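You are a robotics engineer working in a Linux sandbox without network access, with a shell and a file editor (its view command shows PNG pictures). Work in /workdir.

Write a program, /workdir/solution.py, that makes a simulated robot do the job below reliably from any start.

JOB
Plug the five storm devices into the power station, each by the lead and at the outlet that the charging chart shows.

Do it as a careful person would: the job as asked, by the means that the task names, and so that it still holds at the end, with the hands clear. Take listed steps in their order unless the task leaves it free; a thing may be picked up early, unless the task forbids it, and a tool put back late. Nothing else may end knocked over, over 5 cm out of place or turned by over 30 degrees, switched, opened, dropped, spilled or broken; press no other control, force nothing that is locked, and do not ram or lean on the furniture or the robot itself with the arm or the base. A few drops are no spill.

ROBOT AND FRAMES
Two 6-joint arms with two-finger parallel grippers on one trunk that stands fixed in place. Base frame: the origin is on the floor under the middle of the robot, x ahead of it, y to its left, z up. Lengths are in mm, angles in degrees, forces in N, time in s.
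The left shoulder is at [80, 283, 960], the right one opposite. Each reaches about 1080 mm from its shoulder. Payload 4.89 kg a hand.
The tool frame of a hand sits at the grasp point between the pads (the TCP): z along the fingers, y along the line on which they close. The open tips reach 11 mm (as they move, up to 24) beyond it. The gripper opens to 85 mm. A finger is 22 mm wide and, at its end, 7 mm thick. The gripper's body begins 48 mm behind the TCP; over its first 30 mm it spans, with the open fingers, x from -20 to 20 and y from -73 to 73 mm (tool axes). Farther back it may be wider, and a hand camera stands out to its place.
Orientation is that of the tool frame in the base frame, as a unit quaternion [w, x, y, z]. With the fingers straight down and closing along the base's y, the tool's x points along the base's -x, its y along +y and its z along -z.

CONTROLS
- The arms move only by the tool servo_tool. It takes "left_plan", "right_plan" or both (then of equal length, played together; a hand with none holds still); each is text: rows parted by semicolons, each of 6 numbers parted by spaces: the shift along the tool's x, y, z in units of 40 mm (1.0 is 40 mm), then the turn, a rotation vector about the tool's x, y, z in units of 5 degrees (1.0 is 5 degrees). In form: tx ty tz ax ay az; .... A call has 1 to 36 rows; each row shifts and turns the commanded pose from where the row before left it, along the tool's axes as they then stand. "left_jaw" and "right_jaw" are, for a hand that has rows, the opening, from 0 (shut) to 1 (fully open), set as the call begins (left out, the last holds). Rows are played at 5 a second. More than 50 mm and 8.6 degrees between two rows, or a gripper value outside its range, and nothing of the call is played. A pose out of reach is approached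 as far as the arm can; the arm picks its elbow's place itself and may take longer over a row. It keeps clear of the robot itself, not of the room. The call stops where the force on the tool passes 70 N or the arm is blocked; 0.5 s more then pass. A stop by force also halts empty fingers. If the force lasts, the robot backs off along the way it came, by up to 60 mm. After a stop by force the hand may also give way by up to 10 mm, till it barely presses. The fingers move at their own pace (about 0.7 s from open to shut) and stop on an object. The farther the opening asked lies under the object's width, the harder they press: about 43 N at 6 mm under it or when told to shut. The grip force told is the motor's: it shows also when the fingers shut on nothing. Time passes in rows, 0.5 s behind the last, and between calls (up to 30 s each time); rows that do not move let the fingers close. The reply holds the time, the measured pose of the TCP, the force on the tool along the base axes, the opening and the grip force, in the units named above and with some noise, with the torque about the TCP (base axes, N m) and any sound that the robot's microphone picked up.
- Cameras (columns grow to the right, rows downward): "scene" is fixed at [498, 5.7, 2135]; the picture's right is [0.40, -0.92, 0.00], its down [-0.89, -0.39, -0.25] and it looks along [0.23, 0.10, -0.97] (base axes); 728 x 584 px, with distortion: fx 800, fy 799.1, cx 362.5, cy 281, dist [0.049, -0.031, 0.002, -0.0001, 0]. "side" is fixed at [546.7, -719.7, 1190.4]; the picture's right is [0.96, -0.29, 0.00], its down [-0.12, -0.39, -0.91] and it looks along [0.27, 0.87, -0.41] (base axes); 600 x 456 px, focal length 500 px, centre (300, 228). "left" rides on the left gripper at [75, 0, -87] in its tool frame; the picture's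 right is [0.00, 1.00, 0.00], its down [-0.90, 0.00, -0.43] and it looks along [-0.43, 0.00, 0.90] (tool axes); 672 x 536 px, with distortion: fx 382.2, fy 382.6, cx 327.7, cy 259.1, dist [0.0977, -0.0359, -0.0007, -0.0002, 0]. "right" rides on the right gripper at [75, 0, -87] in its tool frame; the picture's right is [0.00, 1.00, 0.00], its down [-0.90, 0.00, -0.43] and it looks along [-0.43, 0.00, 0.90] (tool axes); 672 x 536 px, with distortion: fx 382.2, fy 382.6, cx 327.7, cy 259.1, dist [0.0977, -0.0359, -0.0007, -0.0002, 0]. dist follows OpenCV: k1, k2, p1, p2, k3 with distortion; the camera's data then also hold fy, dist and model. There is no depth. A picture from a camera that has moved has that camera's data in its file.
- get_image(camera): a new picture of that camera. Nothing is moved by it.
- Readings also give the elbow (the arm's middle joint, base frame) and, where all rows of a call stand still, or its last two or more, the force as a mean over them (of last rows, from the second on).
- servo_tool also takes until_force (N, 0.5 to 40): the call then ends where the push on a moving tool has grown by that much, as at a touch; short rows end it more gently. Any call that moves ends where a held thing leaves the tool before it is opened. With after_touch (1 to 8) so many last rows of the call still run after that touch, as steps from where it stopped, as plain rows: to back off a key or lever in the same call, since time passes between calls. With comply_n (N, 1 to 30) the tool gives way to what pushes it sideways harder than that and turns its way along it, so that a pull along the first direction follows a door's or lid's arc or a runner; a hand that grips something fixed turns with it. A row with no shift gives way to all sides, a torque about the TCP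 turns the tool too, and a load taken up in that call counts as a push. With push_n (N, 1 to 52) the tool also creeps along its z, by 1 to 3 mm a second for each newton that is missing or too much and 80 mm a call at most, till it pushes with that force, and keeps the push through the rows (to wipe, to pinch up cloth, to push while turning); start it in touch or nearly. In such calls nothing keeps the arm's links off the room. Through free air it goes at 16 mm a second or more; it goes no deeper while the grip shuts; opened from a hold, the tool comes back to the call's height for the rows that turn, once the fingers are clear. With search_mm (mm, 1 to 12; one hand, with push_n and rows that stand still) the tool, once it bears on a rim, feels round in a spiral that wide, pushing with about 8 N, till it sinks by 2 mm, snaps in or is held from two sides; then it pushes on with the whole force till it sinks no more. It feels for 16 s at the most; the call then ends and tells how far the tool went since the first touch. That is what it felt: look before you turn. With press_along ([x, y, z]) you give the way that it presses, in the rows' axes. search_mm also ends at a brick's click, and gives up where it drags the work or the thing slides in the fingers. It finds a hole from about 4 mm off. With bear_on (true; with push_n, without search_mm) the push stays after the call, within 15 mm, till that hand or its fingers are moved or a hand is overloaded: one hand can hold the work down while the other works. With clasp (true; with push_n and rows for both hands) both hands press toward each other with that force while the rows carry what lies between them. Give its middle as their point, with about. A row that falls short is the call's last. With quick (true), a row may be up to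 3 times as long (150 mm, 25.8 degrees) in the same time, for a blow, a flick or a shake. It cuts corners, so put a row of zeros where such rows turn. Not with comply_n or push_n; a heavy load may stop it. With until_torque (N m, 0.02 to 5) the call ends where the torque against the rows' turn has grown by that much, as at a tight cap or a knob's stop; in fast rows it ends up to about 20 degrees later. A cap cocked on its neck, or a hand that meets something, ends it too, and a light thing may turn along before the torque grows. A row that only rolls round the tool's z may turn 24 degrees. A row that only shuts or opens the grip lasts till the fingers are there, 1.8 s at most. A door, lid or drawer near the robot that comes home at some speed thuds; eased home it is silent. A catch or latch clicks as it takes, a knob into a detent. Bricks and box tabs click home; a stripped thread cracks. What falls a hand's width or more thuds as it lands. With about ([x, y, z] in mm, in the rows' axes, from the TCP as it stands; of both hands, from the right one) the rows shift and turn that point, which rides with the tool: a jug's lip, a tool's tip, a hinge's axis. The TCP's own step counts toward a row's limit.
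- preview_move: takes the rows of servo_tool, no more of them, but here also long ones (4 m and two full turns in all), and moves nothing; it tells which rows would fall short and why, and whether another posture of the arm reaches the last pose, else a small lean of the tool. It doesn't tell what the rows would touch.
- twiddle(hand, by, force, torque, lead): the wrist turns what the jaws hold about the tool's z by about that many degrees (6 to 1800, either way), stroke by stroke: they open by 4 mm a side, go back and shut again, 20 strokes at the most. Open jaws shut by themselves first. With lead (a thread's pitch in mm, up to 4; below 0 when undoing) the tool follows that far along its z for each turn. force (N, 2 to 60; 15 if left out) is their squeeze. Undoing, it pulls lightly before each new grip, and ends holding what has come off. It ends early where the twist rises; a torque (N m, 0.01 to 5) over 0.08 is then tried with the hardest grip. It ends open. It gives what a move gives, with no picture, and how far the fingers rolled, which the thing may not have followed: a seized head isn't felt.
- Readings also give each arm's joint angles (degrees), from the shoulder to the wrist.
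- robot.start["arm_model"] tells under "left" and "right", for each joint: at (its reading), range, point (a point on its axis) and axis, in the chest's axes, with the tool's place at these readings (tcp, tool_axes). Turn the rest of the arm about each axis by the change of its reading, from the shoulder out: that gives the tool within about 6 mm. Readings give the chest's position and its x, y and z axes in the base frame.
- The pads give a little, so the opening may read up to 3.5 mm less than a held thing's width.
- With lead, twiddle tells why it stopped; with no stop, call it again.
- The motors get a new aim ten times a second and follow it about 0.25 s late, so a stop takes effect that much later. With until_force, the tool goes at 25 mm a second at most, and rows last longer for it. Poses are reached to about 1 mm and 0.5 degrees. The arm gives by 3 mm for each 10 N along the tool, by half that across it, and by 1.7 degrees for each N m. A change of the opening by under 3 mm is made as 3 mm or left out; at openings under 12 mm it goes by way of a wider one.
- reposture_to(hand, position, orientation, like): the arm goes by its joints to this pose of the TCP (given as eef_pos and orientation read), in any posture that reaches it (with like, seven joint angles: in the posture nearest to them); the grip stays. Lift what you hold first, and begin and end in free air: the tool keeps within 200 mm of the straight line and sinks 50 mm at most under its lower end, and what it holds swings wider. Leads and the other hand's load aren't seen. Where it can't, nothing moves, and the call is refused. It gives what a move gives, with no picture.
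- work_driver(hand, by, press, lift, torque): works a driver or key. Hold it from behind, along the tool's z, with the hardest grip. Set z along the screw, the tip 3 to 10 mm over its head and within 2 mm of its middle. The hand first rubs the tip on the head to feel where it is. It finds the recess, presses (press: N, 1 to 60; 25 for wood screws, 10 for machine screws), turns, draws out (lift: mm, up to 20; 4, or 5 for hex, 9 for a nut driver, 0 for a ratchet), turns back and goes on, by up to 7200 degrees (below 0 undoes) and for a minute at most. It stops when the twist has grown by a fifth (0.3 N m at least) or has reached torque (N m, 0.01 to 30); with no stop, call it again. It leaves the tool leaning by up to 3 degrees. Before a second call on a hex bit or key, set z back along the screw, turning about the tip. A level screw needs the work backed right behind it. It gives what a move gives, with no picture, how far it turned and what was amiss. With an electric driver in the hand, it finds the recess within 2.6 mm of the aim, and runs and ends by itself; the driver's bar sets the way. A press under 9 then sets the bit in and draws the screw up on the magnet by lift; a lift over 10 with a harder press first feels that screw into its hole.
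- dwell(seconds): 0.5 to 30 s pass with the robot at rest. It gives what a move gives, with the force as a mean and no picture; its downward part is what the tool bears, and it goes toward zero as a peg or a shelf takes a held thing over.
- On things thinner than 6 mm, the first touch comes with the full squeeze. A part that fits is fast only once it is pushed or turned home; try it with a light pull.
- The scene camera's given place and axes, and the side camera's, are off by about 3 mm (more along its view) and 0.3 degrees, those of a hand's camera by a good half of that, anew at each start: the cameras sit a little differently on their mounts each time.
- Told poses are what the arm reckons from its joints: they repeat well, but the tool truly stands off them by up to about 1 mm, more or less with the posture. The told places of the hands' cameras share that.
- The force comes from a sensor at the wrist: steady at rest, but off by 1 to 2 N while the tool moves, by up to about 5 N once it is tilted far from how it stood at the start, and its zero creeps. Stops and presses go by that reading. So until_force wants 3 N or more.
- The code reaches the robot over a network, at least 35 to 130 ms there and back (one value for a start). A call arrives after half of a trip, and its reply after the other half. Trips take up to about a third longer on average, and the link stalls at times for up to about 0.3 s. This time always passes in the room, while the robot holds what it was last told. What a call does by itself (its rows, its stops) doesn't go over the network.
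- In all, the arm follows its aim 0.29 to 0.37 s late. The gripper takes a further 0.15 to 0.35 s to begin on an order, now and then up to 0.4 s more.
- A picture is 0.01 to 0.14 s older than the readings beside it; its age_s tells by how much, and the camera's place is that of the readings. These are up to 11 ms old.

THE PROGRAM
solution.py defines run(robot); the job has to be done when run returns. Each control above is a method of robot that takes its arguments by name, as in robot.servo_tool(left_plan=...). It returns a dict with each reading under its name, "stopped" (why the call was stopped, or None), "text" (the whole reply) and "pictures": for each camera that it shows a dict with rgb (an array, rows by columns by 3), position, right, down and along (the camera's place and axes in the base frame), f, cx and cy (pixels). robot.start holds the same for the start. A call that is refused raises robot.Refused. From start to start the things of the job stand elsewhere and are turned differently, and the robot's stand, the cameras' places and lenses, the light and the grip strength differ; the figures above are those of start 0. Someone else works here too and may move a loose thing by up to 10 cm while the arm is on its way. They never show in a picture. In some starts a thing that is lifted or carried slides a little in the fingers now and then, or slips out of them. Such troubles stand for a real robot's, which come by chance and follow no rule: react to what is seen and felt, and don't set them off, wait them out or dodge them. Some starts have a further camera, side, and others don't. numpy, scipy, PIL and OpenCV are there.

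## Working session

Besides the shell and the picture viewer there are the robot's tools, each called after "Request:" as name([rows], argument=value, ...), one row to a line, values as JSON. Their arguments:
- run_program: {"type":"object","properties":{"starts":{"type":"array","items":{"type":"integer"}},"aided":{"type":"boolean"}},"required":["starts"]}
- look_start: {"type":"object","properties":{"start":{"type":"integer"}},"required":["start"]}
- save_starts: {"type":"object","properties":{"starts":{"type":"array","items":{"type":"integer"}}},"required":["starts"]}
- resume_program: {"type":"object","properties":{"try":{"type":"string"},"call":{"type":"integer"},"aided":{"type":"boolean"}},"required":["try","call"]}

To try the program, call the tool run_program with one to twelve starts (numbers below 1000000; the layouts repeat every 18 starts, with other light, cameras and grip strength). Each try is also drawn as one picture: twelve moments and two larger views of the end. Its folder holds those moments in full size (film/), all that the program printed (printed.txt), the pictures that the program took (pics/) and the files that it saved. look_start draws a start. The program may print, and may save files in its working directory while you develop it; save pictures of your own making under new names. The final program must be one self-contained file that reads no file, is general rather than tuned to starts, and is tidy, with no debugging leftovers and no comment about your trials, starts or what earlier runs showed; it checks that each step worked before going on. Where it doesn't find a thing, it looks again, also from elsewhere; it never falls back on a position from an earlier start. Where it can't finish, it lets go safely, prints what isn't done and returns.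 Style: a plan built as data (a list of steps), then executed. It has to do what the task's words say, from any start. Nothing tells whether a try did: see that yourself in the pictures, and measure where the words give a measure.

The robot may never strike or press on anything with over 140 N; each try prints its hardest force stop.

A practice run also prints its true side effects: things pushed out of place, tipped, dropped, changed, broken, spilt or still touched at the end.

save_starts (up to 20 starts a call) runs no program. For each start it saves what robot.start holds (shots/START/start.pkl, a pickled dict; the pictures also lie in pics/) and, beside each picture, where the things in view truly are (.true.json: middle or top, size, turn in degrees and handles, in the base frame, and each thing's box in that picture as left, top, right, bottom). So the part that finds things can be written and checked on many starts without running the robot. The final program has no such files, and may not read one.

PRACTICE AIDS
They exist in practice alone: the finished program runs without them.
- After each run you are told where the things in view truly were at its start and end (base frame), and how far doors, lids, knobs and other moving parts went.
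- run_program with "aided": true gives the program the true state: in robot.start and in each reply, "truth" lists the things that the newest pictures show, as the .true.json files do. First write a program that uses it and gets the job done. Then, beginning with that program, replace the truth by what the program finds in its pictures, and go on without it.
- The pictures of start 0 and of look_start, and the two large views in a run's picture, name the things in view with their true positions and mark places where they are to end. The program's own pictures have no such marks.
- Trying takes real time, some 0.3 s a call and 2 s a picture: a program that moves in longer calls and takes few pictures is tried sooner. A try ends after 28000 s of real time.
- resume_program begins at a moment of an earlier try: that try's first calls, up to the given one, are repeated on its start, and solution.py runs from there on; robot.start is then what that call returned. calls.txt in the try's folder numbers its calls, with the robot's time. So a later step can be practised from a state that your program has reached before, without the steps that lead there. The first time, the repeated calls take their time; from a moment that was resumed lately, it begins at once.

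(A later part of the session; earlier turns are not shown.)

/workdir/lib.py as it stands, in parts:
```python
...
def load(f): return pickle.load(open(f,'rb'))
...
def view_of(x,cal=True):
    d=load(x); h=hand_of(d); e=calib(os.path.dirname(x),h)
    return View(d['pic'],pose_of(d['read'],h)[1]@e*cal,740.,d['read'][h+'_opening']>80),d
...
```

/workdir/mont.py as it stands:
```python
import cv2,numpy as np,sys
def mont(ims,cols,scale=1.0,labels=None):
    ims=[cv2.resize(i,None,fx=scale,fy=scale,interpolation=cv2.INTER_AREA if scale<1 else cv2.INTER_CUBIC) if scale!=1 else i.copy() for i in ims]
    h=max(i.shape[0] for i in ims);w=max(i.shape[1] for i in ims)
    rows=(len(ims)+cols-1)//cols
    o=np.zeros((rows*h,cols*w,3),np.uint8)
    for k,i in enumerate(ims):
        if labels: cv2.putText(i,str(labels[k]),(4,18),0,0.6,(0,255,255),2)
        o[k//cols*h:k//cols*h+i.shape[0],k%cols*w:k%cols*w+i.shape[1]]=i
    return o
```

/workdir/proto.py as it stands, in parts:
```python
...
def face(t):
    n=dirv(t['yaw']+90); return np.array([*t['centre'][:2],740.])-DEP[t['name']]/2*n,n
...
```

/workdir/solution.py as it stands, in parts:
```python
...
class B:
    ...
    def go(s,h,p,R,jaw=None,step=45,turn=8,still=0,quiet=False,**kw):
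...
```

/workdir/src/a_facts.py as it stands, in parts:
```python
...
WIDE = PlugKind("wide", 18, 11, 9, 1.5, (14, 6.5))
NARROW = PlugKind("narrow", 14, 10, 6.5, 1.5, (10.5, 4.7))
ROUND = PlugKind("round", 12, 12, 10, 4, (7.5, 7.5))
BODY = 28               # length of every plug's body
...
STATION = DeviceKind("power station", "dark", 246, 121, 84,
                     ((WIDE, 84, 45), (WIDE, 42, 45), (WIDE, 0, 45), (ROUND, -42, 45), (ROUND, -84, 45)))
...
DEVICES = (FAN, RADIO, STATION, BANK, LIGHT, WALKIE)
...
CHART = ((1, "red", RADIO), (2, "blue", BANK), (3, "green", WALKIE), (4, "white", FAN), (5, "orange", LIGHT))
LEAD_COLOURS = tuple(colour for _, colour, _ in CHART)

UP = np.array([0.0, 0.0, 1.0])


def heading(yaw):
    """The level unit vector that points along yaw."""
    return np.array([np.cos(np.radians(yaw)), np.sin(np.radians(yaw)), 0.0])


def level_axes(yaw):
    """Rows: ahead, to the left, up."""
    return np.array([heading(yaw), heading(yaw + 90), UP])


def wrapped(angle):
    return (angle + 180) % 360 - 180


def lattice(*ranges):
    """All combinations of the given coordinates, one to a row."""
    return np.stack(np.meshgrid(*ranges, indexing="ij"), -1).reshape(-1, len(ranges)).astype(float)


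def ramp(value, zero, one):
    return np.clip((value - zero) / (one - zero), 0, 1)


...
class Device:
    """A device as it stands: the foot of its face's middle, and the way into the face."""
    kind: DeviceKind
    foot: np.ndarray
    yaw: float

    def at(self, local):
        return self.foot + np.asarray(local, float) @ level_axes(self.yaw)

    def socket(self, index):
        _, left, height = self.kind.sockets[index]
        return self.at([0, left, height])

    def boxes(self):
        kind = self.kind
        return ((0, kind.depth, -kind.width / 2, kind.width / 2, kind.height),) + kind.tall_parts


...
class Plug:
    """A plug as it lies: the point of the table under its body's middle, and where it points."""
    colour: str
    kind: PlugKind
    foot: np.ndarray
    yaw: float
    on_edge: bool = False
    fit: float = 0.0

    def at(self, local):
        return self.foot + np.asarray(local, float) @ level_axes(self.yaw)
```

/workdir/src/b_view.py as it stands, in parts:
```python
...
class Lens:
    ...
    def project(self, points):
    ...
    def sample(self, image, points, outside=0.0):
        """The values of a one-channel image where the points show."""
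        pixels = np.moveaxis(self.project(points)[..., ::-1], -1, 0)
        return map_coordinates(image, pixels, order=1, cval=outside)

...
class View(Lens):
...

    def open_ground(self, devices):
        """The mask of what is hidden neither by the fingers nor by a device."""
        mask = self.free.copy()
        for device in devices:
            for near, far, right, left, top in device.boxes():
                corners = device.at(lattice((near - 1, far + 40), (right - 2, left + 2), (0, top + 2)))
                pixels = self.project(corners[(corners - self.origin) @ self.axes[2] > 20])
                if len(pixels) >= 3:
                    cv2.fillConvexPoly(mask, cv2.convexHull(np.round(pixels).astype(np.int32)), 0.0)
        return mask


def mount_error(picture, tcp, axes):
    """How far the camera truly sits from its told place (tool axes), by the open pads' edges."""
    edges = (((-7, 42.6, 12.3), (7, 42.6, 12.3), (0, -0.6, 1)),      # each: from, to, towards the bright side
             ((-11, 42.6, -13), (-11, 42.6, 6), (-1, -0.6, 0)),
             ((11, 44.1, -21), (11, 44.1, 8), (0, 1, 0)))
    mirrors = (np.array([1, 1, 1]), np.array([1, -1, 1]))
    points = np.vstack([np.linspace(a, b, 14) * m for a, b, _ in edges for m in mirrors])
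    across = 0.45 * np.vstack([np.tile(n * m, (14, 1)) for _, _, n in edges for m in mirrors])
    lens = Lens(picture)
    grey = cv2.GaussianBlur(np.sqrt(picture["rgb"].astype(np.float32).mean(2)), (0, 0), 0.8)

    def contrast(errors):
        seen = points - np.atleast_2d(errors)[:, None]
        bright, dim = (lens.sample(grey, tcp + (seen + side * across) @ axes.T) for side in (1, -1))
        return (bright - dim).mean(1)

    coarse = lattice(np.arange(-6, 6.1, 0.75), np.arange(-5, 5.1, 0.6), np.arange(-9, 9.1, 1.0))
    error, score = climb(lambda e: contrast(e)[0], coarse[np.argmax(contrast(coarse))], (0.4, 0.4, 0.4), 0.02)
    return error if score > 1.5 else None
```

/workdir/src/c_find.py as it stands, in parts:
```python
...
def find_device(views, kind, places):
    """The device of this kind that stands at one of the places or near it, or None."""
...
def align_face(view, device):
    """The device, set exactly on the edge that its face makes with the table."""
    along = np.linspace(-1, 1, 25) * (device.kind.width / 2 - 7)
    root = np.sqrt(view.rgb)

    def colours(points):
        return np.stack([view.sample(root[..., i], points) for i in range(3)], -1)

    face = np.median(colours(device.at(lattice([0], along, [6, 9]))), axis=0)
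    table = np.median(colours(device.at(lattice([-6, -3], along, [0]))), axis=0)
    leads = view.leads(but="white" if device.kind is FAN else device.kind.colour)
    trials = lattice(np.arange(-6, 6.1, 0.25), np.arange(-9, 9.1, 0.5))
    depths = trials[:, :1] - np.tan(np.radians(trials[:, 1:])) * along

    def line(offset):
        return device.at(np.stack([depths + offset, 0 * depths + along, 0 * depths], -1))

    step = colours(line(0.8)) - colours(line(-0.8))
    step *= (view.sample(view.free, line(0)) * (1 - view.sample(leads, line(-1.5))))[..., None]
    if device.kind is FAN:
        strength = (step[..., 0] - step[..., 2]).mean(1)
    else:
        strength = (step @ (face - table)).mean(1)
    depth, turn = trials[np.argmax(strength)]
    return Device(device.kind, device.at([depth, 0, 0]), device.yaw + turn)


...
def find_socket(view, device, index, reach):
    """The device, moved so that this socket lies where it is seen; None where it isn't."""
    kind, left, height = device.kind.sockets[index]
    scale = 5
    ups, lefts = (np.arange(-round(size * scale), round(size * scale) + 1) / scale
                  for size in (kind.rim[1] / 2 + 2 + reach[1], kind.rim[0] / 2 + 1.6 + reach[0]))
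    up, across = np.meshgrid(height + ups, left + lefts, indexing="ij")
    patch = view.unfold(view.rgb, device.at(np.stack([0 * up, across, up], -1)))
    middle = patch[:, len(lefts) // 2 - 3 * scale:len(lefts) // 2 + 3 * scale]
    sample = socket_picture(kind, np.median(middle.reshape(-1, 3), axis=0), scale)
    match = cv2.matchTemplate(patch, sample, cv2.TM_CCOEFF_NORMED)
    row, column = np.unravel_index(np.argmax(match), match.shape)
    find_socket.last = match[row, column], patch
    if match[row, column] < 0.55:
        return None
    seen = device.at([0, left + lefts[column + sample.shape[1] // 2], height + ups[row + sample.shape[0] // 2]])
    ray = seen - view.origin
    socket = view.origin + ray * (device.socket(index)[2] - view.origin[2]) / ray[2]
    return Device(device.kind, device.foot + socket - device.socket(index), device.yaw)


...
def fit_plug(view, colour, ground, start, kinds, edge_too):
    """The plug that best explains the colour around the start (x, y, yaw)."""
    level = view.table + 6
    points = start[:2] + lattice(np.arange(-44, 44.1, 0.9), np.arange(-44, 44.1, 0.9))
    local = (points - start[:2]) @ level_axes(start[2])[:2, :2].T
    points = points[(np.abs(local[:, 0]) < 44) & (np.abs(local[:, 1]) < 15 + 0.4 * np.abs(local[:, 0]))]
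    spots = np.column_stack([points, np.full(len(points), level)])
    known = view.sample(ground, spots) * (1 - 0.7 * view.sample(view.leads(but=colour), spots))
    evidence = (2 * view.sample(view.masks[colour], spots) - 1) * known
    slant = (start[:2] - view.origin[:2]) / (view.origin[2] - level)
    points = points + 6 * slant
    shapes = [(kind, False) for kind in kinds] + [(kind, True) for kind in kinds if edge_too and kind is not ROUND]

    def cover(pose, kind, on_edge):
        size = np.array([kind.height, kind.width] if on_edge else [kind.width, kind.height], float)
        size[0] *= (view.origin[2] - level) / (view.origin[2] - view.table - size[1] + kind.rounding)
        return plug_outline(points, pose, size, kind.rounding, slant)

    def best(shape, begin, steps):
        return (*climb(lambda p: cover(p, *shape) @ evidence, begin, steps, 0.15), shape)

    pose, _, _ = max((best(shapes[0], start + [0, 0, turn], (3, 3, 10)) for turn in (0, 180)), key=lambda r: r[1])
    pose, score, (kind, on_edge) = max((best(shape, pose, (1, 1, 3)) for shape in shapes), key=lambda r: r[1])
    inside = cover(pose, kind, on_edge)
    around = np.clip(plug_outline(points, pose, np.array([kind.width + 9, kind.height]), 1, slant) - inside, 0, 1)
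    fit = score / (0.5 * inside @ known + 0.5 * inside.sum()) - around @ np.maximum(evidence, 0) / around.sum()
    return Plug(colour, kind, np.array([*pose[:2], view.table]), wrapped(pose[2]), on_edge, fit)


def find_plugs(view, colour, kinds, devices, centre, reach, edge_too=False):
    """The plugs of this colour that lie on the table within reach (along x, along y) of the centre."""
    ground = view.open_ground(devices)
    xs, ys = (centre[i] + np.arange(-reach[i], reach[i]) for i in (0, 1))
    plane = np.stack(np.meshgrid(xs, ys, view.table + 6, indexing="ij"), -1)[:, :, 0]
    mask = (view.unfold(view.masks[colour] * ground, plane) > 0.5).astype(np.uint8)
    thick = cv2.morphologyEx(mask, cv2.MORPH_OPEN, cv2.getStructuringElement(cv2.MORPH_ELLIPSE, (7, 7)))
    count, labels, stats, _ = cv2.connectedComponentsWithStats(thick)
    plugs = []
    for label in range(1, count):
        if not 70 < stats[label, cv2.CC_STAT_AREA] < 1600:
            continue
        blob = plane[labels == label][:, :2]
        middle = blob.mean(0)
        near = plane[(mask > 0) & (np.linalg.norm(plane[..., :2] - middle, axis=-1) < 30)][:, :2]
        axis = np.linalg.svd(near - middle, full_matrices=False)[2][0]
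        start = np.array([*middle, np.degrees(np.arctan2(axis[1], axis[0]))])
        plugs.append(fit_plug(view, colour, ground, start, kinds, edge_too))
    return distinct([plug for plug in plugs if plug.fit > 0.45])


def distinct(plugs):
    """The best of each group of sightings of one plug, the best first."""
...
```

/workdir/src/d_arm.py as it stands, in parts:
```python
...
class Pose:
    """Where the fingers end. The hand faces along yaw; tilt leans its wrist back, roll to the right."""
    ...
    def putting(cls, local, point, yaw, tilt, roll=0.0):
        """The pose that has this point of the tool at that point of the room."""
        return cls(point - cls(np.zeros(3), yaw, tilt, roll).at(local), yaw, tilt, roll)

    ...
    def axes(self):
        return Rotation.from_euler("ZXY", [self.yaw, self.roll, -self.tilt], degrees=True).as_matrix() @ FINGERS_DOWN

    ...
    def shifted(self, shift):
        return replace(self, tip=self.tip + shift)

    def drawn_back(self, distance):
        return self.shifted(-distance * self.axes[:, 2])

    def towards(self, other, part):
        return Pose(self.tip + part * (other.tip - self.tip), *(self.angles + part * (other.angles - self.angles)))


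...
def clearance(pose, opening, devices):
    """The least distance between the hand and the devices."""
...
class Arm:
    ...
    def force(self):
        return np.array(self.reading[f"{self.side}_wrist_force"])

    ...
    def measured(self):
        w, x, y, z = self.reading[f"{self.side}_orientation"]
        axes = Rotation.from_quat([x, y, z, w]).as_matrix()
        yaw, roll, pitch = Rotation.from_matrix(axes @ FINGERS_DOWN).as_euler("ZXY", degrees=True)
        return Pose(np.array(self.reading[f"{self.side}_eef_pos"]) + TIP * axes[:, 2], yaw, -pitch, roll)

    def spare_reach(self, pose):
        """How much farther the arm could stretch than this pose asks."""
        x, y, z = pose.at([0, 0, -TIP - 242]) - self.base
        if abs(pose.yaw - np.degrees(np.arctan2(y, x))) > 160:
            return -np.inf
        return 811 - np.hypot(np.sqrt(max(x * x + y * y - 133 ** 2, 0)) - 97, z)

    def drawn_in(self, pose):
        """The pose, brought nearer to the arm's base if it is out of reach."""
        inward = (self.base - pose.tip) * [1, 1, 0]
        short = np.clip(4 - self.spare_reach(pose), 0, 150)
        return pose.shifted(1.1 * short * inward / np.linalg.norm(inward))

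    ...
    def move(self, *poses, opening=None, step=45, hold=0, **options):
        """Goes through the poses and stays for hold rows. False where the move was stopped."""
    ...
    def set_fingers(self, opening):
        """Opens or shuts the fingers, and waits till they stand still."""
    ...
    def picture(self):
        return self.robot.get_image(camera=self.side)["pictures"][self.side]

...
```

```bash
cd /workdir && python - <<'E'
s=open('src/b_view.py').read()
old=s[s.index("    def open_ground(self, devices):"):s.index("def mount_error")]
new='''    def without(self, mask, corners):
        """The mask, wiped where the box with these corners shows."""
        mask = mask.copy()
        pixels = self.project(corners[(corners - self.origin) @ self.axes[2] > 20])
        if len(pixels) >= 3:
            cv2.fillConvexPoly(mask, cv2.convexHull(np.round(pixels).astype(np.int32)), 0.0)
        return mask

    def open_ground(self, devices):
        """The mask of what is hidden neither by the fingers nor by a device or a plug in it."""
        mask = self.free
        for device in devices:
            for near, far, right, left, top in device.boxes():
                mask = self.without(mask, device.at(lattice((near - 1, far + 40), (right - 2, left + 2), (0, top + 2))))
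            for index in device.taken:
                _, left, height = device.kind.sockets[index]
                mask = self.without(mask, device.at(lattice((-34, 0), (-11, 11), (-7, 7)) + [0, left, height]))
        return mask


'''
s=s.replace(old,new); open('src/b_view.py','w').write(s)
s=open('src/a_facts.py').read()
s=s.replace('''    """A device as it stands: the foot of its face's middle, and the way into the face."""
    kind: DeviceKind
    foot: np.ndarray
    yaw: float
''','''    """A device as it stands: the foot of its face's middle, the way into the face, its filled sockets."""
    kind: DeviceKind
    foot: np.ndarray
    yaw: float
    taken: tuple = ()
''')
s=s.replace('''    def at(self, local):
        return self.foot + np.asarray(local, float) @ level_axes(self.yaw)

    def socket(''','''    def at(self, local):
        return self.foot + np.asarray(local, float) @ level_axes(self.yaw)

    def socket(''')
s=s.replace('''    on_edge: bool = False
    fit: float = 0.0

''','''    on_edge: bool = False
    fit: float = 0.0

    @property
    def width(self):
        return self.kind.height if self.on_edge else self.kind.width

''')
s=s.replace('''LEAD_COLOURS = tuple(colour for _, colour, _ in CHART)
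''','''LEAD_COLOURS = tuple(colour for _, colour, _ in CHART)
LEAD_ENDS = {colour: tuple(dict.fromkeys((STATION.sockets[outlet - 1][0], device.sockets[0][0])))
             for outlet, colour, device in CHART}
''')
open('src/a_facts.py','w').write(s)
s=open('src/c_find.py').read()
s=s.replace("return Device(device.kind, device.at([depth, 0, 0]), device.yaw + turn)","return replace(device, foot=device.at([depth, 0, 0]), yaw=device.yaw + turn)")
s=s.replace("return Device(device.kind, device.foot + socket - device.socket(index), device.yaw)","return replace(device, foot=device.foot + socket - device.socket(index))")
s=s.replace("    find_socket.last = match[row, column], patch\n","")
s=s.replace("trials = lattice(np.arange(-6, 6.1, 0.25), np.arange(-9, 9.1, 0.5))","trials = lattice(np.arange(-8, 8.1, 0.25), np.arange(-9, 9.1, 0.5))")
s=s.replace('''    fit = score / (0.5 * inside @ known + 0.5 * inside.sum()) - around @ np.maximum(evidence, 0) / around.sum()
''','''    around /= around.sum() + 1
    fit = score / (0.5 * inside @ known + 0.5 * inside.sum() + 1) - around @ np.maximum(evidence, 0)
    if colour == "white":
        fit *= ramp(around @ view.sample(view.masks["table"], spots), 0.1, 0.3)
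''')
s=s.replace("def find_plugs(view, colour, kinds, devices, centre, reach, edge_too=False):","def find_plugs(view, colour, kinds, devices, centre, reach, edge_too=False):")
s+='''

def shows_plug(view, colour, device, index):
    """Whether a plug of this colour sticks out of the socket."""
    kind, left, height = device.kind.sockets[index]
    back = lattice(np.arange(-26, -15), np.arange(-3, 3.1), [kind.height / 2]) + [0, left, height]
    return view.sample(view.masks[colour], device.at(back)).mean() > 0.5
'''
open('src/c_find.py','w').write(s)
E
cat > src/e_grip.py <<'E'

# ---------------------------------------------------------------- ways to hold a plug

GAP = 4         # between each pad and the plug as the fingers come down


@dataclass(frozen=True)
class Grip:
    """Where along a plug the pads take it, how the hand leans, and how near the table they come."""
    ahead: float
    tilt: float
    low: float
    turn: float = 0.0

    def pose(self, plug):
        rise = self.low + 11 * np.sin(np.radians(abs(self.tilt)))
        return Pose(plug.at([self.ahead, 0, rise]), wrapped(plug.yaw + self.turn), self.tilt)

    def at_socket(self, device, index, depth=0.0):
        """The pose that holds the plug in line with the socket; at depth 0 it is home."""
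        kind = device.kind.sockets[index][0]
        foot = device.socket(index) + (depth - BODY / 2) * heading(device.yaw) - kind.height / 2 * UP
        return self.pose(Plug("", kind, foot, device.yaw))


DEEP = Grip(-4, 15, 1.0)
SHALLOW = Grip(-4, 8, 4.3)      # passes over a lead that lies beside the plug


class Clutter:
    """The leads that lie about a plug, as one view shows them. Amounts are in square mm."""

    def __init__(self, view, plug, devices):
        self.view, self.plug = view, plug
        half = plug.width / 2 + 2
        body = plug.at(lattice((-BODY / 2 - 3, BODY / 2 + 3), (-half, half), (0, 20 if plug.on_edge else 14)))
        tail = plug.at(lattice((-BODY / 2 - 20, 0), (-7, 7), (0, 8)))
        pin = plug.at(lattice((BODY / 2 - 1, BODY / 2 + plug.kind.pin + 3), (-half, half), (0, 10)))
        masks = {colour: view.masks[colour] for colour in LEAD_COLOURS}
        masks[plug.colour] = view.without(view.without(masks[plug.colour], body), tail)
        masks["white"] = view.without(masks["white"], pin)
        ground = view.open_ground(devices)
        self.leads = np.max(list(masks.values()), axis=0) * ground
        self.bare = view.masks["table"] * ground

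    def amount(self, back, front, aside, height=3):
        zone = lattice(np.arange(back, front + 0.1), np.arange(-aside, aside + 0.1), [height])
        return self.view.sample(self.leads, self.plug.at(zone)).sum()

    def on_top(self):
        return self.amount(-BODY / 2, BODY / 2, self.plug.width / 2 - 2, height=12)

    def against(self):
        return self.amount(-BODY / 2, BODY / 2, self.plug.width / 2 + 3)

    def in_the_way(self, grip):
        """How much of other leads the pads would meet or shut in."""
        aside = self.plug.width / 2 + GAP + (9 if grip.low < 4 else 1)
        return self.amount(grip.ahead - 13, grip.ahead + 13, aside)

    def clear_places(self, yaws):
        """Where the plug could be laid instead, the clearest and nearest first."""
        plug = self.plug
        feet = plug.foot + lattice(np.arange(-100, 101, 5), np.arange(-100, 101, 5), [0])
        zone = lattice(np.arange(-20, 23, 3), np.arange(-24, 25, 3), [2])
        weight = 9 * np.where(np.abs(zone[:, 1]) < plug.kind.width / 2 + GAP + 3, 1, 0.15)
        costs = [(1 - self.view.sample(self.bare, feet[:, None] + zone @ level_axes(yaw))) @ weight
                 + 0.3 * np.linalg.norm(feet - plug.foot, axis=1) + 0.5 * abs(wrapped(yaw - plug.yaw)) for yaw in yaws]
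        for rank in np.argsort(np.concatenate(costs)):
            yield replace(plug, foot=feet[rank % len(feet)], yaw=yaws[rank // len(feet)])
E
cat > src/f_job.py <<'E'

# ---------------------------------------------------------------- the job

TABLE_GUESS = 740
AHEAD = heading(0)


@dataclass
class Hold:
    """A plug in a hand, and where it was taken from."""
    arm: Arm
    plug: Plug
    grip: Grip

    def lasts(self):
        return abs(self.arm.opening - self.plug.width) < 1.5


class Job:
    def __init__(self, robot):
        self.arms = [Arm(robot, "left"), Arm(robot, "right")]
        self.table = TABLE_GUESS
        self.devices = {}                                   # by kind, as last seen
        self.loose = {colour: [] for colour in LEAD_COLOURS}  # the plugs that lie on the table
        self.parked = set()

    # ------------------------------------------------------------ getting about

    def best_arm(self, *poses):
        return max(self.arms, key=lambda arm: min(arm.spare_reach(pose) for pose in poses))

    def room(self, pose, opening):
        return clearance(pose, opening, self.devices.values())

    def fly(self, arm, goal, opening):
        """Takes an empty hand to the goal, over everything on the table; the other hand makes way."""
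        for other in self.arms:
            if other is not arm:
                self.park(other)
        self.parked.discard(arm)
        self._cross(arm, goal, opening)

    def park(self, arm):
        if arm not in self.parked:
            self._cross(arm, Pose(np.array([520, 430 * arm.sign, self.table + 240]), tilt=15), OPEN)
            self.parked.add(arm)

    def _cross(self, arm, goal, opening):
        for height in (110, 200):
            start, end = (arm.drawn_in(pose.shifted(max(self.table + height - pose.tip[2], 0) * UP))
                          for pose in (arm.pose, goal))
            if min(self.room(start.towards(end, part), OPEN) for part in np.linspace(0, 1, 12)) > 8:
                break
        if start.tip[2] > arm.pose.tip[2] + 5:
            arm.move(start, step=30)
        arm.move(end, arm.drawn_in(goal), opening=opening, step=40, hold=2)

    def look(self, arm, pose):
        self.fly(arm, pose, OPEN)
        return arm.view(self.table)

    def look_ahead(self, point, back, above, tilt, yaw=0.0):
        """A view of the point from a camera that far back from it and that far above it."""
        pose = Pose.putting(CAMERA, point - back * heading(yaw) + above * UP, yaw, tilt)
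        return self.look(self.best_arm(pose), pose)

    def look_down(self, arm, point):
        front = min(device.foot[0] for device in self.devices.values())
        camera = np.array([min(point[0], front - 70), point[1] - 20 * arm.sign, self.table + 235])
        return self.look(arm, Pose.putting(CAMERA, camera, 90 * arm.sign, -10))

    # ------------------------------------------------------------ getting to know the scene

    def check_cameras(self):
        for arm in self.arms:
            for x, y in ((720, 400), (700, 250), (680, 100)):
                self.fly(arm, Pose(np.array([x, y * arm.sign, self.table + 200]), tilt=-10), OPEN)
                pose = arm.measured()
                error = mount_error(arm.picture(), pose.tcp, pose.axes)
                if error is not None:
                    arm.mount = error
                    break
        return True

    def feel_table(self):
        arm = self.arms[0]
        view = self.look(arm, Pose(np.array([640, 200, self.table + 240]), tilt=10))
        spots = lattice(np.arange(660, 770, 5), np.arange(50, 400, 5), [self.table])
        patch = lattice(np.arange(-16, 17, 4), np.arange(-22, 23, 4), [0])
        bare = view.sample(view.masks["table"] * view.free, spots[:, None] + patch).mean(1)
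        spot = Pose(spots[np.argmax(bare)])
        self.fly(arm, spot.shifted(45 * UP), 14)
        if arm.move(spot.shifted(-25 * UP), step=2, until_force=4):
            return False
        self.table = arm.pose.tip[2]
        return True

    def survey(self):
        """Looks along the whole table, from two distances if need be, for the devices and the loose plugs."""
        views = []
        for x, height, tilt in ((640, 238, 18), (700, 280, 8)):
            for y in (400, 200, 0, -200, -400):
                views.append(self.look(self.arms[y < 0], Pose(np.array([x, y, self.table + height]), tilt=tilt)))
            places = lattice(np.arange(740, 1000, 8), np.arange(-600, 640, 8))
            for kind in DEVICES:
                self.note(find_device(views, kind, places))
            for colour in LEAD_COLOURS:
                self.loose[colour] = distinct([plug for view in views for plug in find_plugs(
                    view, colour, LEAD_ENDS[colour], self.devices.values(), (760, view.origin[1]), (220, 220))])
            plugged = sum(len(device.taken) for device in self.devices.values())
            if len(self.devices) == len(DEVICES) and sum(map(len, self.loose.values())) + plugged >= 2 * len(CHART):
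                break
        return STATION in self.devices

    def note(self, device):
        """Remembers where a device has been seen."""
        if device is not None:
            known = self.devices.get(device.kind, device)
            device = self.devices[device.kind] = replace(device, taken=known.taken)
        return device

    def locate(self, kind):
        """Looks for a device where it last stood, then all along the table."""
        for _ in range(2):
            if kind in self.devices:
                foot = self.devices[kind].foot
                view = self.look_ahead(foot, 210, 260, 15)
                places = foot[:2] + lattice(np.arange(-120, 81, 6), np.arange(-110, 111, 6))
                if self.note(find_device([view], kind, places)):
                    return self.devices[kind]
            self.survey()
        return None

    def sight(self, kind, index):
        """The device as a close look at this socket shows it; None if the socket isn't where it was."""
        device = self.devices.get(kind)
        if device is None:
            return None
        view = self.look_ahead(device.socket(index), 140, 135, 30, device.yaw)
        return self.note(find_socket(view, align_face(view, device), index, (10, 6)))

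    # ------------------------------------------------------------ seating the devices

    def seat(self, kind):
        """Slides a device back against its stop, so that it can take the push of a plug."""
        device = self.locate(kind)
        for _ in range(3):
            if device is None:
                break
            gap = 14 + 20 * abs(np.tan(np.radians(device.yaw)))
            start = Pose.putting([-11, 0, 0], device.foot - gap * AHEAD + 22 * UP, 0, 15)
            arm = self.best_arm(start.shifted(50 * AHEAD))
            self.fly(arm, start.shifted(35 * UP), 28)
            arm.move(start, step=10)
            gone = 0.0
            while gone < 130:
                before = gone
                arm.move(start.shifted((gone + 60) * AHEAD), step=2, until_force=36 if kind is STATION else 7)
                gone = (arm.pose.tip - start.tip) @ AHEAD
                if gone - before < 3:
                    break
            arm.move(start.shifted((gone - 15) * AHEAD), start.shifted((gone - 30) * AHEAD + 30 * UP), step=15)
            stop = device.foot + (gone - gap) * AHEAD
            self.note(replace(device, foot=stop))
            device = self.locate(kind)
            if device is not None and abs(device.foot[0] - stop[0]) < 12 and abs(device.yaw) < 12:
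                return True
        return False

    # ------------------------------------------------------------ picking a plug

    def expected_plug(self, colour, device, index):
        """The loose plug of this lead that is meant for the socket, as last seen."""
        kind = device.kind.sockets[index][0]
        plugs = self.loose[colour][:2]
        if kind is ROUND and device.kind is STATION:
            partner = self.devices.get(next(other for _, lead, other in CHART if lead == colour), device)
            return max(plugs, key=lambda plug: abs(plug.foot[1] - partner.foot[1]), default=None)
        return next((plug for plug in plugs + self.loose[colour] if plug.kind is kind), plugs[0] if plugs else None)

    def remember(self, old, new):
        self.loose[old.colour] = [new] * (new is not None) + [p for p in self.loose[old.colour] if p is not old]

    def watch(self, colour, device, index):
        """The plug for this socket as a close look shows it, and that view; (None, None) if it isn't found."""
        kinds = LEAD_ENDS[colour] if device.kind is STATION else (device.kind.sockets[index][0],)
        for _ in range(4):
            expected = self.expected_plug(colour, device, index)
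            if expected is not None:
                arm = self.best_arm(DEEP.pose(expected), DEEP.at_socket(device, index))
                view = self.look_down(arm, expected.foot)
                seen = find_plugs(view, colour, kinds, self.devices.values(), expected.foot, (120, 120), True)
                plug = max(seen, key=lambda p: p.fit - np.linalg.norm(p.foot - expected.foot) / 500, default=None)
                self.remember(expected, plug)
                if plug is not None:
                    if np.linalg.norm(plug.foot - expected.foot) < 30:
                        return plug, view
                    continue
            self.survey()
        return None, None

    def carrier(self, plug, grip, device, index):
        """The arm that can take the plug with this grip and bring it to the socket, or None."""
        poses = grip.pose(plug), grip.at_socket(device, index, 8)
        arm = self.best_arm(*poses)
        fits = min(map(arm.spare_reach, poses)) > 0 and self.room(poses[0], plug.width + 2 * GAP) > 3
        return arm if fits else None

    def grasp(self, arm, plug, grip):
        pose = grip.pose(plug)
        self.fly(arm, pose.drawn_back(40), plug.width + 2 * GAP)
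        arm.set_fingers(plug.width + 2 * GAP)
        arm.move(pose.drawn_back(16), step=12)
        arm.move(pose, step=5, hold=1)
        hold = Hold(arm, plug, grip)
        if arm.force[2] < 12:
            arm.set_fingers(0)
            if hold.lasts():
                return hold
        self.let_go(arm)
        return None

    def let_go(self, arm):
        arm.set_fingers(max(arm.opening, 12) + 2 * GAP)
        arm.move(arm.pose.drawn_back(45), step=15)

    def lay_down(self, hold, place):
        """Lowers the held plug onto the table at that place and lets go."""
        pose = hold.grip.pose(place)
        hold.arm.move(pose.shifted(14 * UP), step=20)
        hold.arm.move(pose.shifted(0.5 * UP), step=3, until_force=8)
        self.let_go(hold.arm)
        self.remember(hold.plug, place)

    def rake(self, plug):
        """Draws a plug away from the devices with the fingertips."""
        front = min(self.devices.values(), key=lambda device: abs(device.foot[1] - plug.foot[1])).foot[0]
        far_side = plug.at(lattice((-BODY / 2, BODY / 2), (-plug.width / 2, plug.width / 2), [0]))[:, 0].max()
        heel = np.array([min(far_side + 3, front - 25), plug.foot[1], self.table + 4.3])
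        start = Pose.putting([11, 0, 0], heel, 0, 15)
        arm = self.best_arm(start)
        self.fly(arm, start.drawn_back(45), 12)
        arm.move(start.drawn_back(16), step=10)
        arm.move(start, step=2, until_force=4)
        way = max(plug.foot[0] - (front - 68), 10) + 3
        arm.move(arm.pose.shifted(-way * AHEAD), step=5)
        arm.move(arm.pose.shifted(2 * AHEAD + 4 * UP), arm.pose.shifted(40 * UP), step=12)
        self.remember(plug, replace(plug, foot=plug.foot - (way - 3) * AHEAD))

    def shift(self, plug, clutter, device, index):
        """Lays a plug where it can be taken cleanly. False where the hand has no room to take it."""
        grips = [Grip(ahead, 4, 4.3, turn) for turn in (0, 180) for ahead in range(-16, 17, 2)]
        grips = [grip for grip in grips if self.room(grip.pose(plug), plug.width + 2 * GAP) > 3
                 and max(arm.spare_reach(grip.pose(plug)) for arm in self.arms) > 0]
        if not grips:
            return False
        grip = min(grips, key=lambda g: clutter.in_the_way(g) + 0.1 * g.ahead ** 2 + 0.1 * abs(g.pose(plug).yaw))
        arm = self.best_arm(grip.pose(plug))
        yaw = np.clip(plug.yaw, -100, 100)
        place = next((place for place in clutter.clear_places((yaw, 0.7 * yaw))
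                      if arm.spare_reach(grip.pose(place)) > 0 and self.room(grip.pose(place), 26) > 8
                      and self.carrier(place, DEEP, device, index)), None)
        hold = place and self.grasp(arm, plug, grip)
        if hold:
            lifted = arm.pose
            slipped_out = lifted.shifted(2 * UP + 25 * np.sign(grip.ahead) * heading(plug.yaw))
            if clutter.on_top() > 12 and self.room(slipped_out, 26) > 3 and arm.spare_reach(slipped_out) > 0:
                lifted = slipped_out
            arm.move(lifted, lifted.shifted(14 * UP), step=8)
            self.lay_down(hold, place)
        return True

    def pick(self, colour, device, index):
        """Takes the plug for this socket, after freeing it if need be. None where that fails."""
        for tolerance in (8, 10, 15, 25, 40, 80):
            plug, view = self.watch(colour, device, index)
            if plug is None:
                return None
            clutter = Clutter(view, plug, self.devices.values())
            grips = [grip for grip in (DEEP, SHALLOW) if self.carrier(plug, grip, device, index)
                     and max(clutter.against(), clutter.in_the_way(grip)) < tolerance]
            if grips and not plug.on_edge:
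                hold = self.grasp(self.carrier(plug, grips[0], device, index), plug, grips[0])
                if hold:
                    return hold
            elif not self.shift(plug, clutter, device, index):
                self.rake(plug)
        return None

    # ------------------------------------------------------------ plugging in

    def route(self, hold, device, index):
        """The way from where the plug lay to the socket. It turns while still low, so that the lead folds flat."""
        start = hold.grip.pose(hold.plug).shifted(14 * UP)
        end = hold.grip.at_socket(device, index, -hold.plug.kind.pin - 10)
        away = start.shifted(min(device.foot[0] - 75 - start.tip[0], 0) * AHEAD)
        turned = replace(away.towards(replace(end, tip=away.tip), 1), tip=away.tip + 0.12 * (end.tip - away.tip) * [0, 1, 0])
        over = end.shifted(24 * UP)
        rising = replace(over, tip=np.array([*turned.towards(over, 0.4).tip[:2], over.tip[2]]))
        return [hold.arm.drawn_in(pose) for pose in (start, away, turned, rising, over)] + [end]

    def press_home(self, hold, device, index):
        """Pushes the plug on in small steps. True once it has clicked."""
        arm = hold.arm
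        rest = arm.force
        for depth in np.arange(-hold.plug.kind.pin - 2, 20, 2):
            arm.move(hold.grip.at_socket(device, index, depth), step=3, hold=2)
            if "snap" in arm.heard:
                return True
            if (rest - arm.force) @ heading(device.yaw) > 40 or not hold.lasts():
                break
        return False

    def insert(self, hold, device, index):
        """Carries the plug to the socket and pushes it home; failing that, puts it back."""
        arm = hold.arm
        route = self.route(hold, device, index)
        if arm.move(*route, step=18, hold=2) and hold.lasts():
            arm.picture()
            if self.press_home(hold, device, index):
                arm.move(arm.measured())
                self.let_go(arm)
                return True
            arm.move(route[-1], step=6)
            if hold.lasts() and arm.move(*route[::-1], step=18):
                self.lay_down(hold, hold.plug)
                return False
        self.remember(hold.plug, replace(hold.plug, foot=np.array([*arm.pose.tip[:2], self.table])))
        self.let_go(arm)
        return False

    def is_plugged(self, colour, kind, index):
        device = self.devices[kind]
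        return shows_plug(self.look_ahead(device.socket(index), 85, 225, 8, device.yaw), colour, device, index)

    def connect(self, colour, kind, index):
        """Plugs one end of a lead into its socket."""
        for _ in range(4):
            device = self.sight(kind, index) or (self.seat(kind) and self.sight(kind, index))
            hold = device and self.pick(colour, device, index)
            if hold and self.insert(hold, device, index):
                self.remember(hold.plug, None)
                self.devices[kind] = replace(device, taken=device.taken + (index,))
                if self.is_plugged(colour, kind, index):
                    return True
                return False
        return False

    def finish(self):
        for arm in self.arms:
            self.park(arm)
        return True


def make_plan():
    """The steps as (what it achieves, method of Job, its arguments)."""
    leads = sorted(CHART, key=lambda line: ("blue", "red", "green", "white", "orange").index(line[1]))
    return [
        ("check the cameras", Job.check_cameras, ()),
        ("find the table's top", Job.feel_table, ()),
        ("find the devices and the leads", Job.survey, ()),
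        *[(f"seat the {kind.name}", Job.seat, (kind,)) for kind in DEVICES],
        *[(f"plug the {colour} lead into outlet {outlet}", Job.connect, (colour, STATION, outlet - 1))
          for outlet, colour, _ in leads],
        *[(f"plug the {colour} lead into the {kind.name}", Job.connect, (colour, kind, 0))
          for _, colour, kind in leads],
        ("move the hands clear", Job.finish, ()),
    ]


def run(robot):
    job = Job(robot)
    for words, step, arguments in make_plan():
        if not step(job, *arguments):
            print(f"Not done: {words}.")
E
cat > dev_tail.py <<'E'


# ================================================================ development only
import pickle as _pk, time as _time, sys as _sys
np.set_printoptions(suppress=True,linewidth=250,precision=1)
class _Spy:
    def __init__(s,robot): s.robot=robot; s.start=robot.start; s.Refused=robot.Refused; s.last=robot.start; s.read={k:v for k,v in robot.start.items() if k!='pictures'}; s.n=0; s.calls=0; s.truth=None
    def servo_tool(s,**kw):
        r=s.robot.servo_tool(**kw); s.calls+=1; s.read={k:v for k,v in r.items() if k!='pictures'}
        ex=[l for l in r['text'].split('\n') if not l.startswith(('t:','left_','right_','chest','left joints','right joints'))]
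        h='left' if 'left_plan' in kw else 'right'
        ex=[l[:70] for l in ex if not ('until_force' in kw and l.startswith('stopped') and 'touch' in l)]
        if ex: _log('   !',f'#{s.calls}',h,ex,'F',r[h+'_wrist_force'],'at',r[h+'_eef_pos'])
        return r
    def get_image(s,camera):
        r=s.robot.get_image(camera=camera); s.calls+=1; s.n+=1
        f=_sys._getframe(1); names=[]
        while f: names.append(f.f_code.co_name); f=f.f_back
        tag=next((n for n in names if n in ('check_cameras','feel_table','survey','locate','sight','watch','insert','is_plugged','press_home','grasp','read_chart')),'pic')
        s.truth=r.get('truth'); job=_S.get('job')
        _pk.dump(dict(pic=r['pictures'][camera],read=s.read,truth=s.truth,table=job.table,mount={a.side:a.mount for a in job.arms},
                      devices=[(d.kind.name,d.foot,d.yaw,d.taken) for d in job.devices.values()]),open(f'p{s.n:03d}_{tag}.pkl','wb'))
        return r
    def __getattr__(s,n):
        s.calls+=1; return getattr(s.robot,n)
_S={}
_logf=open('log.txt','w')
def _log(*a): print(*a,file=_logf,flush=True)
def _fmt(x):
    if isinstance(x,Plug): return f"<{x.colour} {x.kind.name}{' EDGE' if x.on_edge else ''} {x.foot[:2]} {x.yaw:.0f} fit {x.fit:.2f}>"
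    if isinstance(x,Device): return f"<{x.kind.name} {x.foot[:2]} {x.yaw:.1f}>"
    if isinstance(x,Hold): return f"<hold {x.arm.side} open {x.arm.opening} F {x.arm.force}>"
    if isinstance(x,Arm): return x.side
    if isinstance(x,Grip): return f"grip({x.ahead},{x.tilt},{x.low},{x.turn})"
    if isinstance(x,(DeviceKind,PlugKind)): return x.name
    if isinstance(x,Clutter): return f"<clutter top {x.on_top():.0f} against {x.against():.0f} deep {x.in_the_way(DEEP):.0f} shallow {x.in_the_way(SHALLOW):.0f}>"
    if isinstance(x,(View,Pose)): return ''
    if isinstance(x,(tuple,list)): return ' '.join(map(_fmt,x))
    return str(x)
def _wrap(name,show_args=True):
    f=getattr(Job,name,None)
    if f is None: return
    def g(self,*a,**k):
        spy=_S['spy']
        if name=='connect':
            _log(f"== {_fmt(a)} #{spy.calls} t {spy.read['t']}")
            _pk.dump(dict(table=self.table,mount=[x.mount for x in self.arms],devices=[(d.kind.name,d.foot,d.yaw,d.taken) for d in self.devices.values()],
                 loose={c:[(p.kind.name,p.foot,p.yaw,p.on_edge,p.fit) for p in P] for c,P in self.loose.items()}),open(f's{spy.calls:04d}.pkl','wb'))
        if name=='press_home': _S['curve']=[]
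        r=f(self,*a,**k)
        _log(f"  {name} {_fmt(a) if show_args else ''} -> {_fmt(r)} [#{spy.calls} p{spy.n}]")
        if name=='press_home': _log('     '+' '.join(_S.pop('curve')))
        if name=='survey': _log('     '+_fmt(list(self.devices.values()))+'\n     '+_fmt(list(self.loose.values())))
        if name=='feel_table': _log('     table',self.table,self.arms[0].force,[x.mount for x in self.arms])
        if name=='grasp' and r is None: _log('     opening',a[0].opening)
        if name in ('connect','seat'): _S.setdefault('sum',[]).append((name,r))
        if name in ('rake','shift','press_home','survey','grasp','flip'): _S.setdefault(name,[]).append(bool(r))
        return r
    setattr(Job,name,g)
for _n in ('feel_table','survey','seat','rake','shift','grasp','lay_down','is_plugged','flip'): _wrap(_n)
for _n in ('locate','sight','watch','press_home','insert','connect'): _wrap(_n,False)
_move=Arm.move
def _m(self,*p,**k):
    r=_move(self,*p,**k)
    if 'curve' in _S:
        m=self.measured(); _S['curve'].append(f"{m.tip[0]:.1f}({self.force[0]:.0f},{self.force[1]:.0f},{self.force[2]:.0f}){'*' if 'snap' in self.heard else ''}")
    elif 'until_force' in k: _log('     touch',not r,self.measured().tip,self.force)
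    elif _sys._getframe(1).f_code.co_name=='set_fingers' and k.get('opening')==0: _log('     shut',self.opening,self.force)
    return r
Arm.move=_m
_init=Job.__init__
def _i(self,robot): _init(self,robot); _S['job']=self
Job.__init__=_i
def _restore(job,path):
    d=_pk.load(open(path,'rb')); job.table=d['table']
    for a,m in zip(job.arms,d['mount']): a.mount=m
    for n,f,y,t in d['devices']:
        k=[k for k in DEVICES if k.name==n][0]; job.devices[k]=Device(k,f,y,t)
    for c,P in d['loose'].items(): job.loose[c]=[Plug(c,{'wide':WIDE,'narrow':NARROW,'round':ROUND}[k],f,y,e,fit) for k,f,y,e,fit in P]
_run=run
def run(robot):
    _S['spy']=spy=_Spy(robot); t0=_time.time()
    (globals().get('experiment') or _run)(spy)
    print('connected',''.join('1' if r else '0' for n,r in _S.get('sum',[]) if n=='connect'),{k:''.join('01'[x] for x in _S[k]) for k in ('rake','shift','grasp','press_home','survey','flip') if k in _S},'t',spy.read['t'],'pics',spy.n,'wall',round(_time.time()-t0))
E
cat > build.sh <<'E'
#!/bin/bash
# build.sh [final|dev] [experiment.py]
cd /workdir
if [ "$1" = final ]; then cat src/[a-z]_*.py > solution.py; else cat src/[a-z]_*.py dev_tail.py $2 > solution.py; fi
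python -m py_compile solution.py && wc -l solution.py
E
chmod +x build.sh && ./build.sh dev && python t_survey.py 2>&1 | tail -16
```

```text
1162 solution.py
start11  |0.81 e[ 3. -0.] -1 |0.70 e[ 0. -3.] 0 |0.79 e[-4. -2.] -0 |0.82 e[-0. -2.] 1 |0.82 [ 870. -290.] -0 |0.76 e[-4. -2.] 2
     |rw 0.87 2,1,1 |rn 0.83 0,1,-2 |bw 0.89 -1,1,-1 |bn 0.85 2,-1,1 |gw 0.88 -1,0,-3 |gn 0.83 1,-2,2 |wr 0.72 0,-0,2 |wr 0.62 -2,-1,-3 |or 0.89 -2,-0,-1 |or 0.86 1,-1,2 0.2 4.9 1.6
start14  |0.89 e[ 3. -2.] 2 |0.84 e[-0. -0.] -1 |0.89 e[ 0. -1.] -1 |0.88 e[-1. -2.] 1 |0.82 e[1. 2.] -3 |0.79 e[-0. -1.] 5
     |rw 0.89 -0,0,0 |rn 0.86 0,0,-1 |bn 0.87 1,-0,2 |bw 0.86 -1,1,-2 |gw 0.88 -1,1,-2 |gn 0.88 1,0,2 |wr 0.87 -1,1,-1 |wr 0.82 1,0,3 |or 0.86 -1,0,2 |or 0.84 -1,0,-2 0.2 4.8 1.5
start15  |0.95 e[ 3. -1.] 1 |0.78 e[ 2. -2.] 1 |0.88 [894. 125.] -3 |0.92 e[0. 0.] -2 |0.87 e[2. 1.] -2 |0.74 e[-2. -0.] 2
     |rn 0.76 1,-0,-3 |rw 0.75 1,1,3 |bw 0.86 -1,-0,-3 |bn 0.85 2,-0,3 |gw 0.84 -1,0,-2 |gn 0.84 1,-1,2 |wr 0.84 -1,-1,-2 |wr 0.70 0,1,1 |wr 0.52 -56,127,179 |wr 0.51 51,141,179 |or 0.81 -1,-0,-1 |or 0.72 -1,-1,1 0.2 4.8 1.8
start17  |0.90 e[0. 1.] -1 |0.87 e[ 0. -2.] 1 |0.86 e[0. 0.] -0 |0.84 e[-1. -1.] -0 |0.84 e[1. 2.] -1 |0.77 e[-3. -2.] 6
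     |rw 0.87 -1,-1,3 |rn 0.84 1,1,-1 |bn 0.88 2,-2,2 |bw 0.86 -1,1,-3 |gw 0.91 1,0,-1 |gn 0.87 1,-1,2 |wr 0.87 -0,1,-2 |wr 0.75 1,0,2 |or 0.84 -1,-0,2 |or 0.81 -0,1,-1 0.2 4.7 1.7
start30  |0.85 e[ 1. -1.] -0 |0.71 e[ 0. -1.] 0 |0.82 e[-4.  2.] -1 |0.83 e[-3. -1.] 1 |0.84 e[-1.  2.] -1 |0.74 e[-7. -1.] 1
     |rw 0.85 -1,-2,1 |rn 0.82 1,1,-1 |bw 0.89 -1,0,-3 |bn 0.80 1,-3,2 |gw 0.88 -0,-2,-2 |gn 0.82 1,-4,3 |wr 0.78 -1,-0,1 |wr 0.78 -0,-1,-2 |or 0.87 -1,-1,-1 |or 0.82 -2,-2,0 0.2 4.7 1.9
start32  |0.90 e[ 2. -1.] 2 |0.81 e[-1. -2.] -0 |0.90 e[ 0. -1.] 0 |0.87 e[-0. -1.] 2 |0.86 e[1. 1.] -2 |0.79 e[-1.  0.] 1
     |rw 0.84 -0,-1,-0 |rn 0.81 -1,2,-1 |bw 0.81 -2,3,-2 |bn 0.81 0,-2,2 |gw 0.85 -1,2,-2 |gn 0.74 0,-1,2 |wr 0.86 -3,1,-1 |wr 0.78 0,-0,2 |or 0.81 -2,2,-2 |or 0.72 -2,-1,3 0.2 4.6 1.4
start5  |0.86 e[ 2. -1.] 0 |0.72 e[ 1. -2.] 0 |0.78 e[-5.  0.] -2 |0.85 e[-1. -1.] 0 |0.83 [ 859. -291.] -2 |0.77 e[-3. -2.] 1
     |rw 0.83 -0,-1,2 |rn 0.77 0,1,-2 |bn 0.86 3,-2,1 |bw 0.86 -1,0,-3 |gn 0.84 2,-1,2 |gw 0.82 -0,1,-2 |wr 0.57 2,0,2 |wr 0.53 -1,-1,-5 |or 0.83 -0,-1,1 |or 0.82 -2,0,-1 0.2 4.7 1.4
start9  |0.89 e[-1.  0.] -2 |0.69 e[-3. -1.] -0 |0.86 e[-4. -1.] 1 |0.75 [ 866. -202.] 3 |0.85 e[-1.  3.] -1 |0.80 e[-4.  1.] 3
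     |rw 0.86 -0,-2,-0 |rn 0.83 -1,4,-2 |bw 0.87 -3,4,-1 |bn 0.86 1,-2,2 |gw 0.88 -1,4,-2 |gn 0.86 -1,-2,2 |wr 0.87 -2,2,-1 |wr 0.84 0,-2,-2 |wr 0.78 142,-305,-89 |or 0.86 -1,-1,1 |or 0.78 0,1,-1 0.2 4.7 2.0
```

```bash
cd /workdir && cat > t_fp.py <<'E'
from lib import *
ims=[];lab=[]
for run in ('runs/020_start15','runs/020_start9'):
    V=[view_of(x)[0] for x in sorted(glob.glob(run+'/p*survey.pkl'))]
    places=lattice(np.arange(740,1000,8),np.arange(-600,640,8))
    D=[find_device(V,k,places) for k in DEVICES]
    for v in V:
        P=find_plugs(v,'white',(ROUND,),D,[760,v.origin[1]],(220,220))
        if any(p.fit<0.6 or p.foot[0]>900 for p in P):
            im=(np.clip(v.rgb[...,::-1],0,1)*255).astype(np.uint8).copy()
            for p in P: print(p); cv2.circle(im,tuple(v.project(p.foot).astype(int).tolist()),22,(0,0,255),2)
            ims.append(im[::-1,::-1].copy()); lab.append(run[5:])
cv2.imwrite('v/a.png',mont(ims,3,0.6,lab))
E
python t_fp.py
```

```text
Plug(colour='white', kind=PlugKind(name='round', width=12, height=12, pin=10, rounding=4, rim=(7.5, 7.5)), foot=array([750.22792838, 440.99244474, 740.        ]), yaw=np.float64(81.10134650431348), on_edge=False, fit=np.float64(0.8363113640090345))
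Plug(colour='white', kind=PlugKind(name='round', width=12, height=12, pin=10, rounding=4, rim=(7.5, 7.5)), foot=array([615.61005241, 509.30666089, 740.        ]), yaw=np.float64(-97.96183046668193), on_edge=False, fit=np.float64(0.5093737525037313))
Plug(colour='white', kind=PlugKind(name='round', width=12, height=12, pin=10, rounding=4, rim=(7.5, 7.5)), foot=array([616.12393863, 401.50117034, 740.        ]), yaw=np.float64(-98.44845932113299), on_edge=False, fit=np.float64(0.5248322254865313))
Plug(colour='white', kind=PlugKind(name='round', width=12, height=12, pin=10, rounding=4, rim=(7.5, 7.5)), foot=array([692.90420561, 426.33850017, 740.        ]), yaw=np.float64(91.51885843526998), on_edge=False, fit=np.float64(0.8577015577564155))
Plug(colour='white', kind=PlugKind(name='round', width=12, height=12, pin=10, rounding=4, rim=(7.5, 7.5)), foot=array([994.36533638, 580.55758802, 740.        ]), yaw=np.float64(3.2062177030164207), on_edge=False, fit=np.float64(0.7833494359301116))
```

View /workdir/v/a.png

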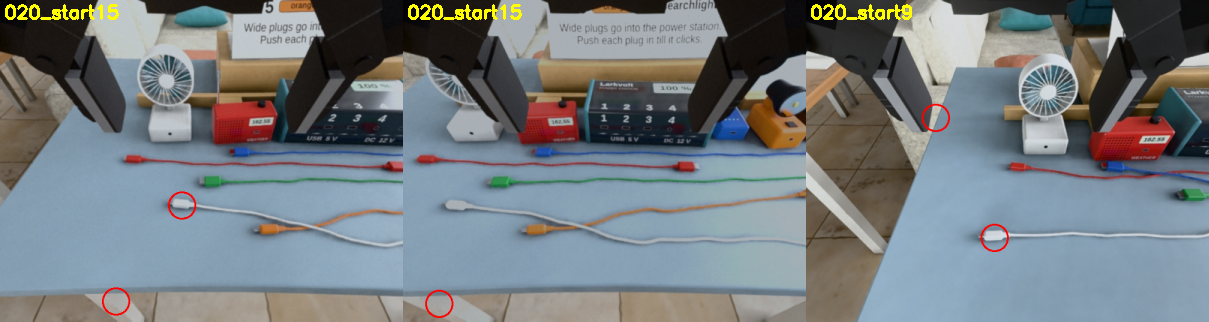

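```bash
cd /workdir && python - <<'E'
s=open('src/c_find.py').read()
s=s.replace('''    if colour == "white":
        fit *= ramp(around @ view.sample(view.masks["table"], spots), 0.1, 0.3)
    return Plug(colour, kind, np.array([*pose[:2], view.table]), wrapped(pose[2]), on_edge, fit)
''','''    plug = Plug(colour, kind, np.array([*pose[:2], view.table]), wrapped(pose[2]), on_edge, fit)
    if colour == "white":
        flanks = (plug.at(lattice(np.arange(-16, 17, 2), side * np.arange(12, 28, 2), [0])) for side in (1, -1))
        plug.fit *= ramp(min(view.sample(view.masks["table"], flank).mean() for flank in flanks), 0.1, 0.35)
    return plug
''')
open('src/c_find.py','w').write(s)
E
python t_survey.py 2>&1 | grep -o "wr [^|]*" | tr '\n' '|'; ./build.sh dev
```

```text
wr 0.72 0,-0,2 |wr 0.62 -2,-1,-3 |wr 0.87 -1,1,-1 |wr 0.82 1,0,3 |wr 0.84 -1,-1,-2 |wr 0.70 0,1,1 |wr 0.87 -0,1,-2 |wr 0.75 1,0,2 |wr 0.78 -1,-0,1 |wr 0.78 -0,-1,-2 |wr 0.86 -3,1,-1 |wr 0.78 0,-0,2 |wr 0.57 2,0,2 |wr 0.53 -1,-1,-5 |wr 0.87 -2,2,-1 |wr 0.84 0,-2,-2 |1164 solution.py
```

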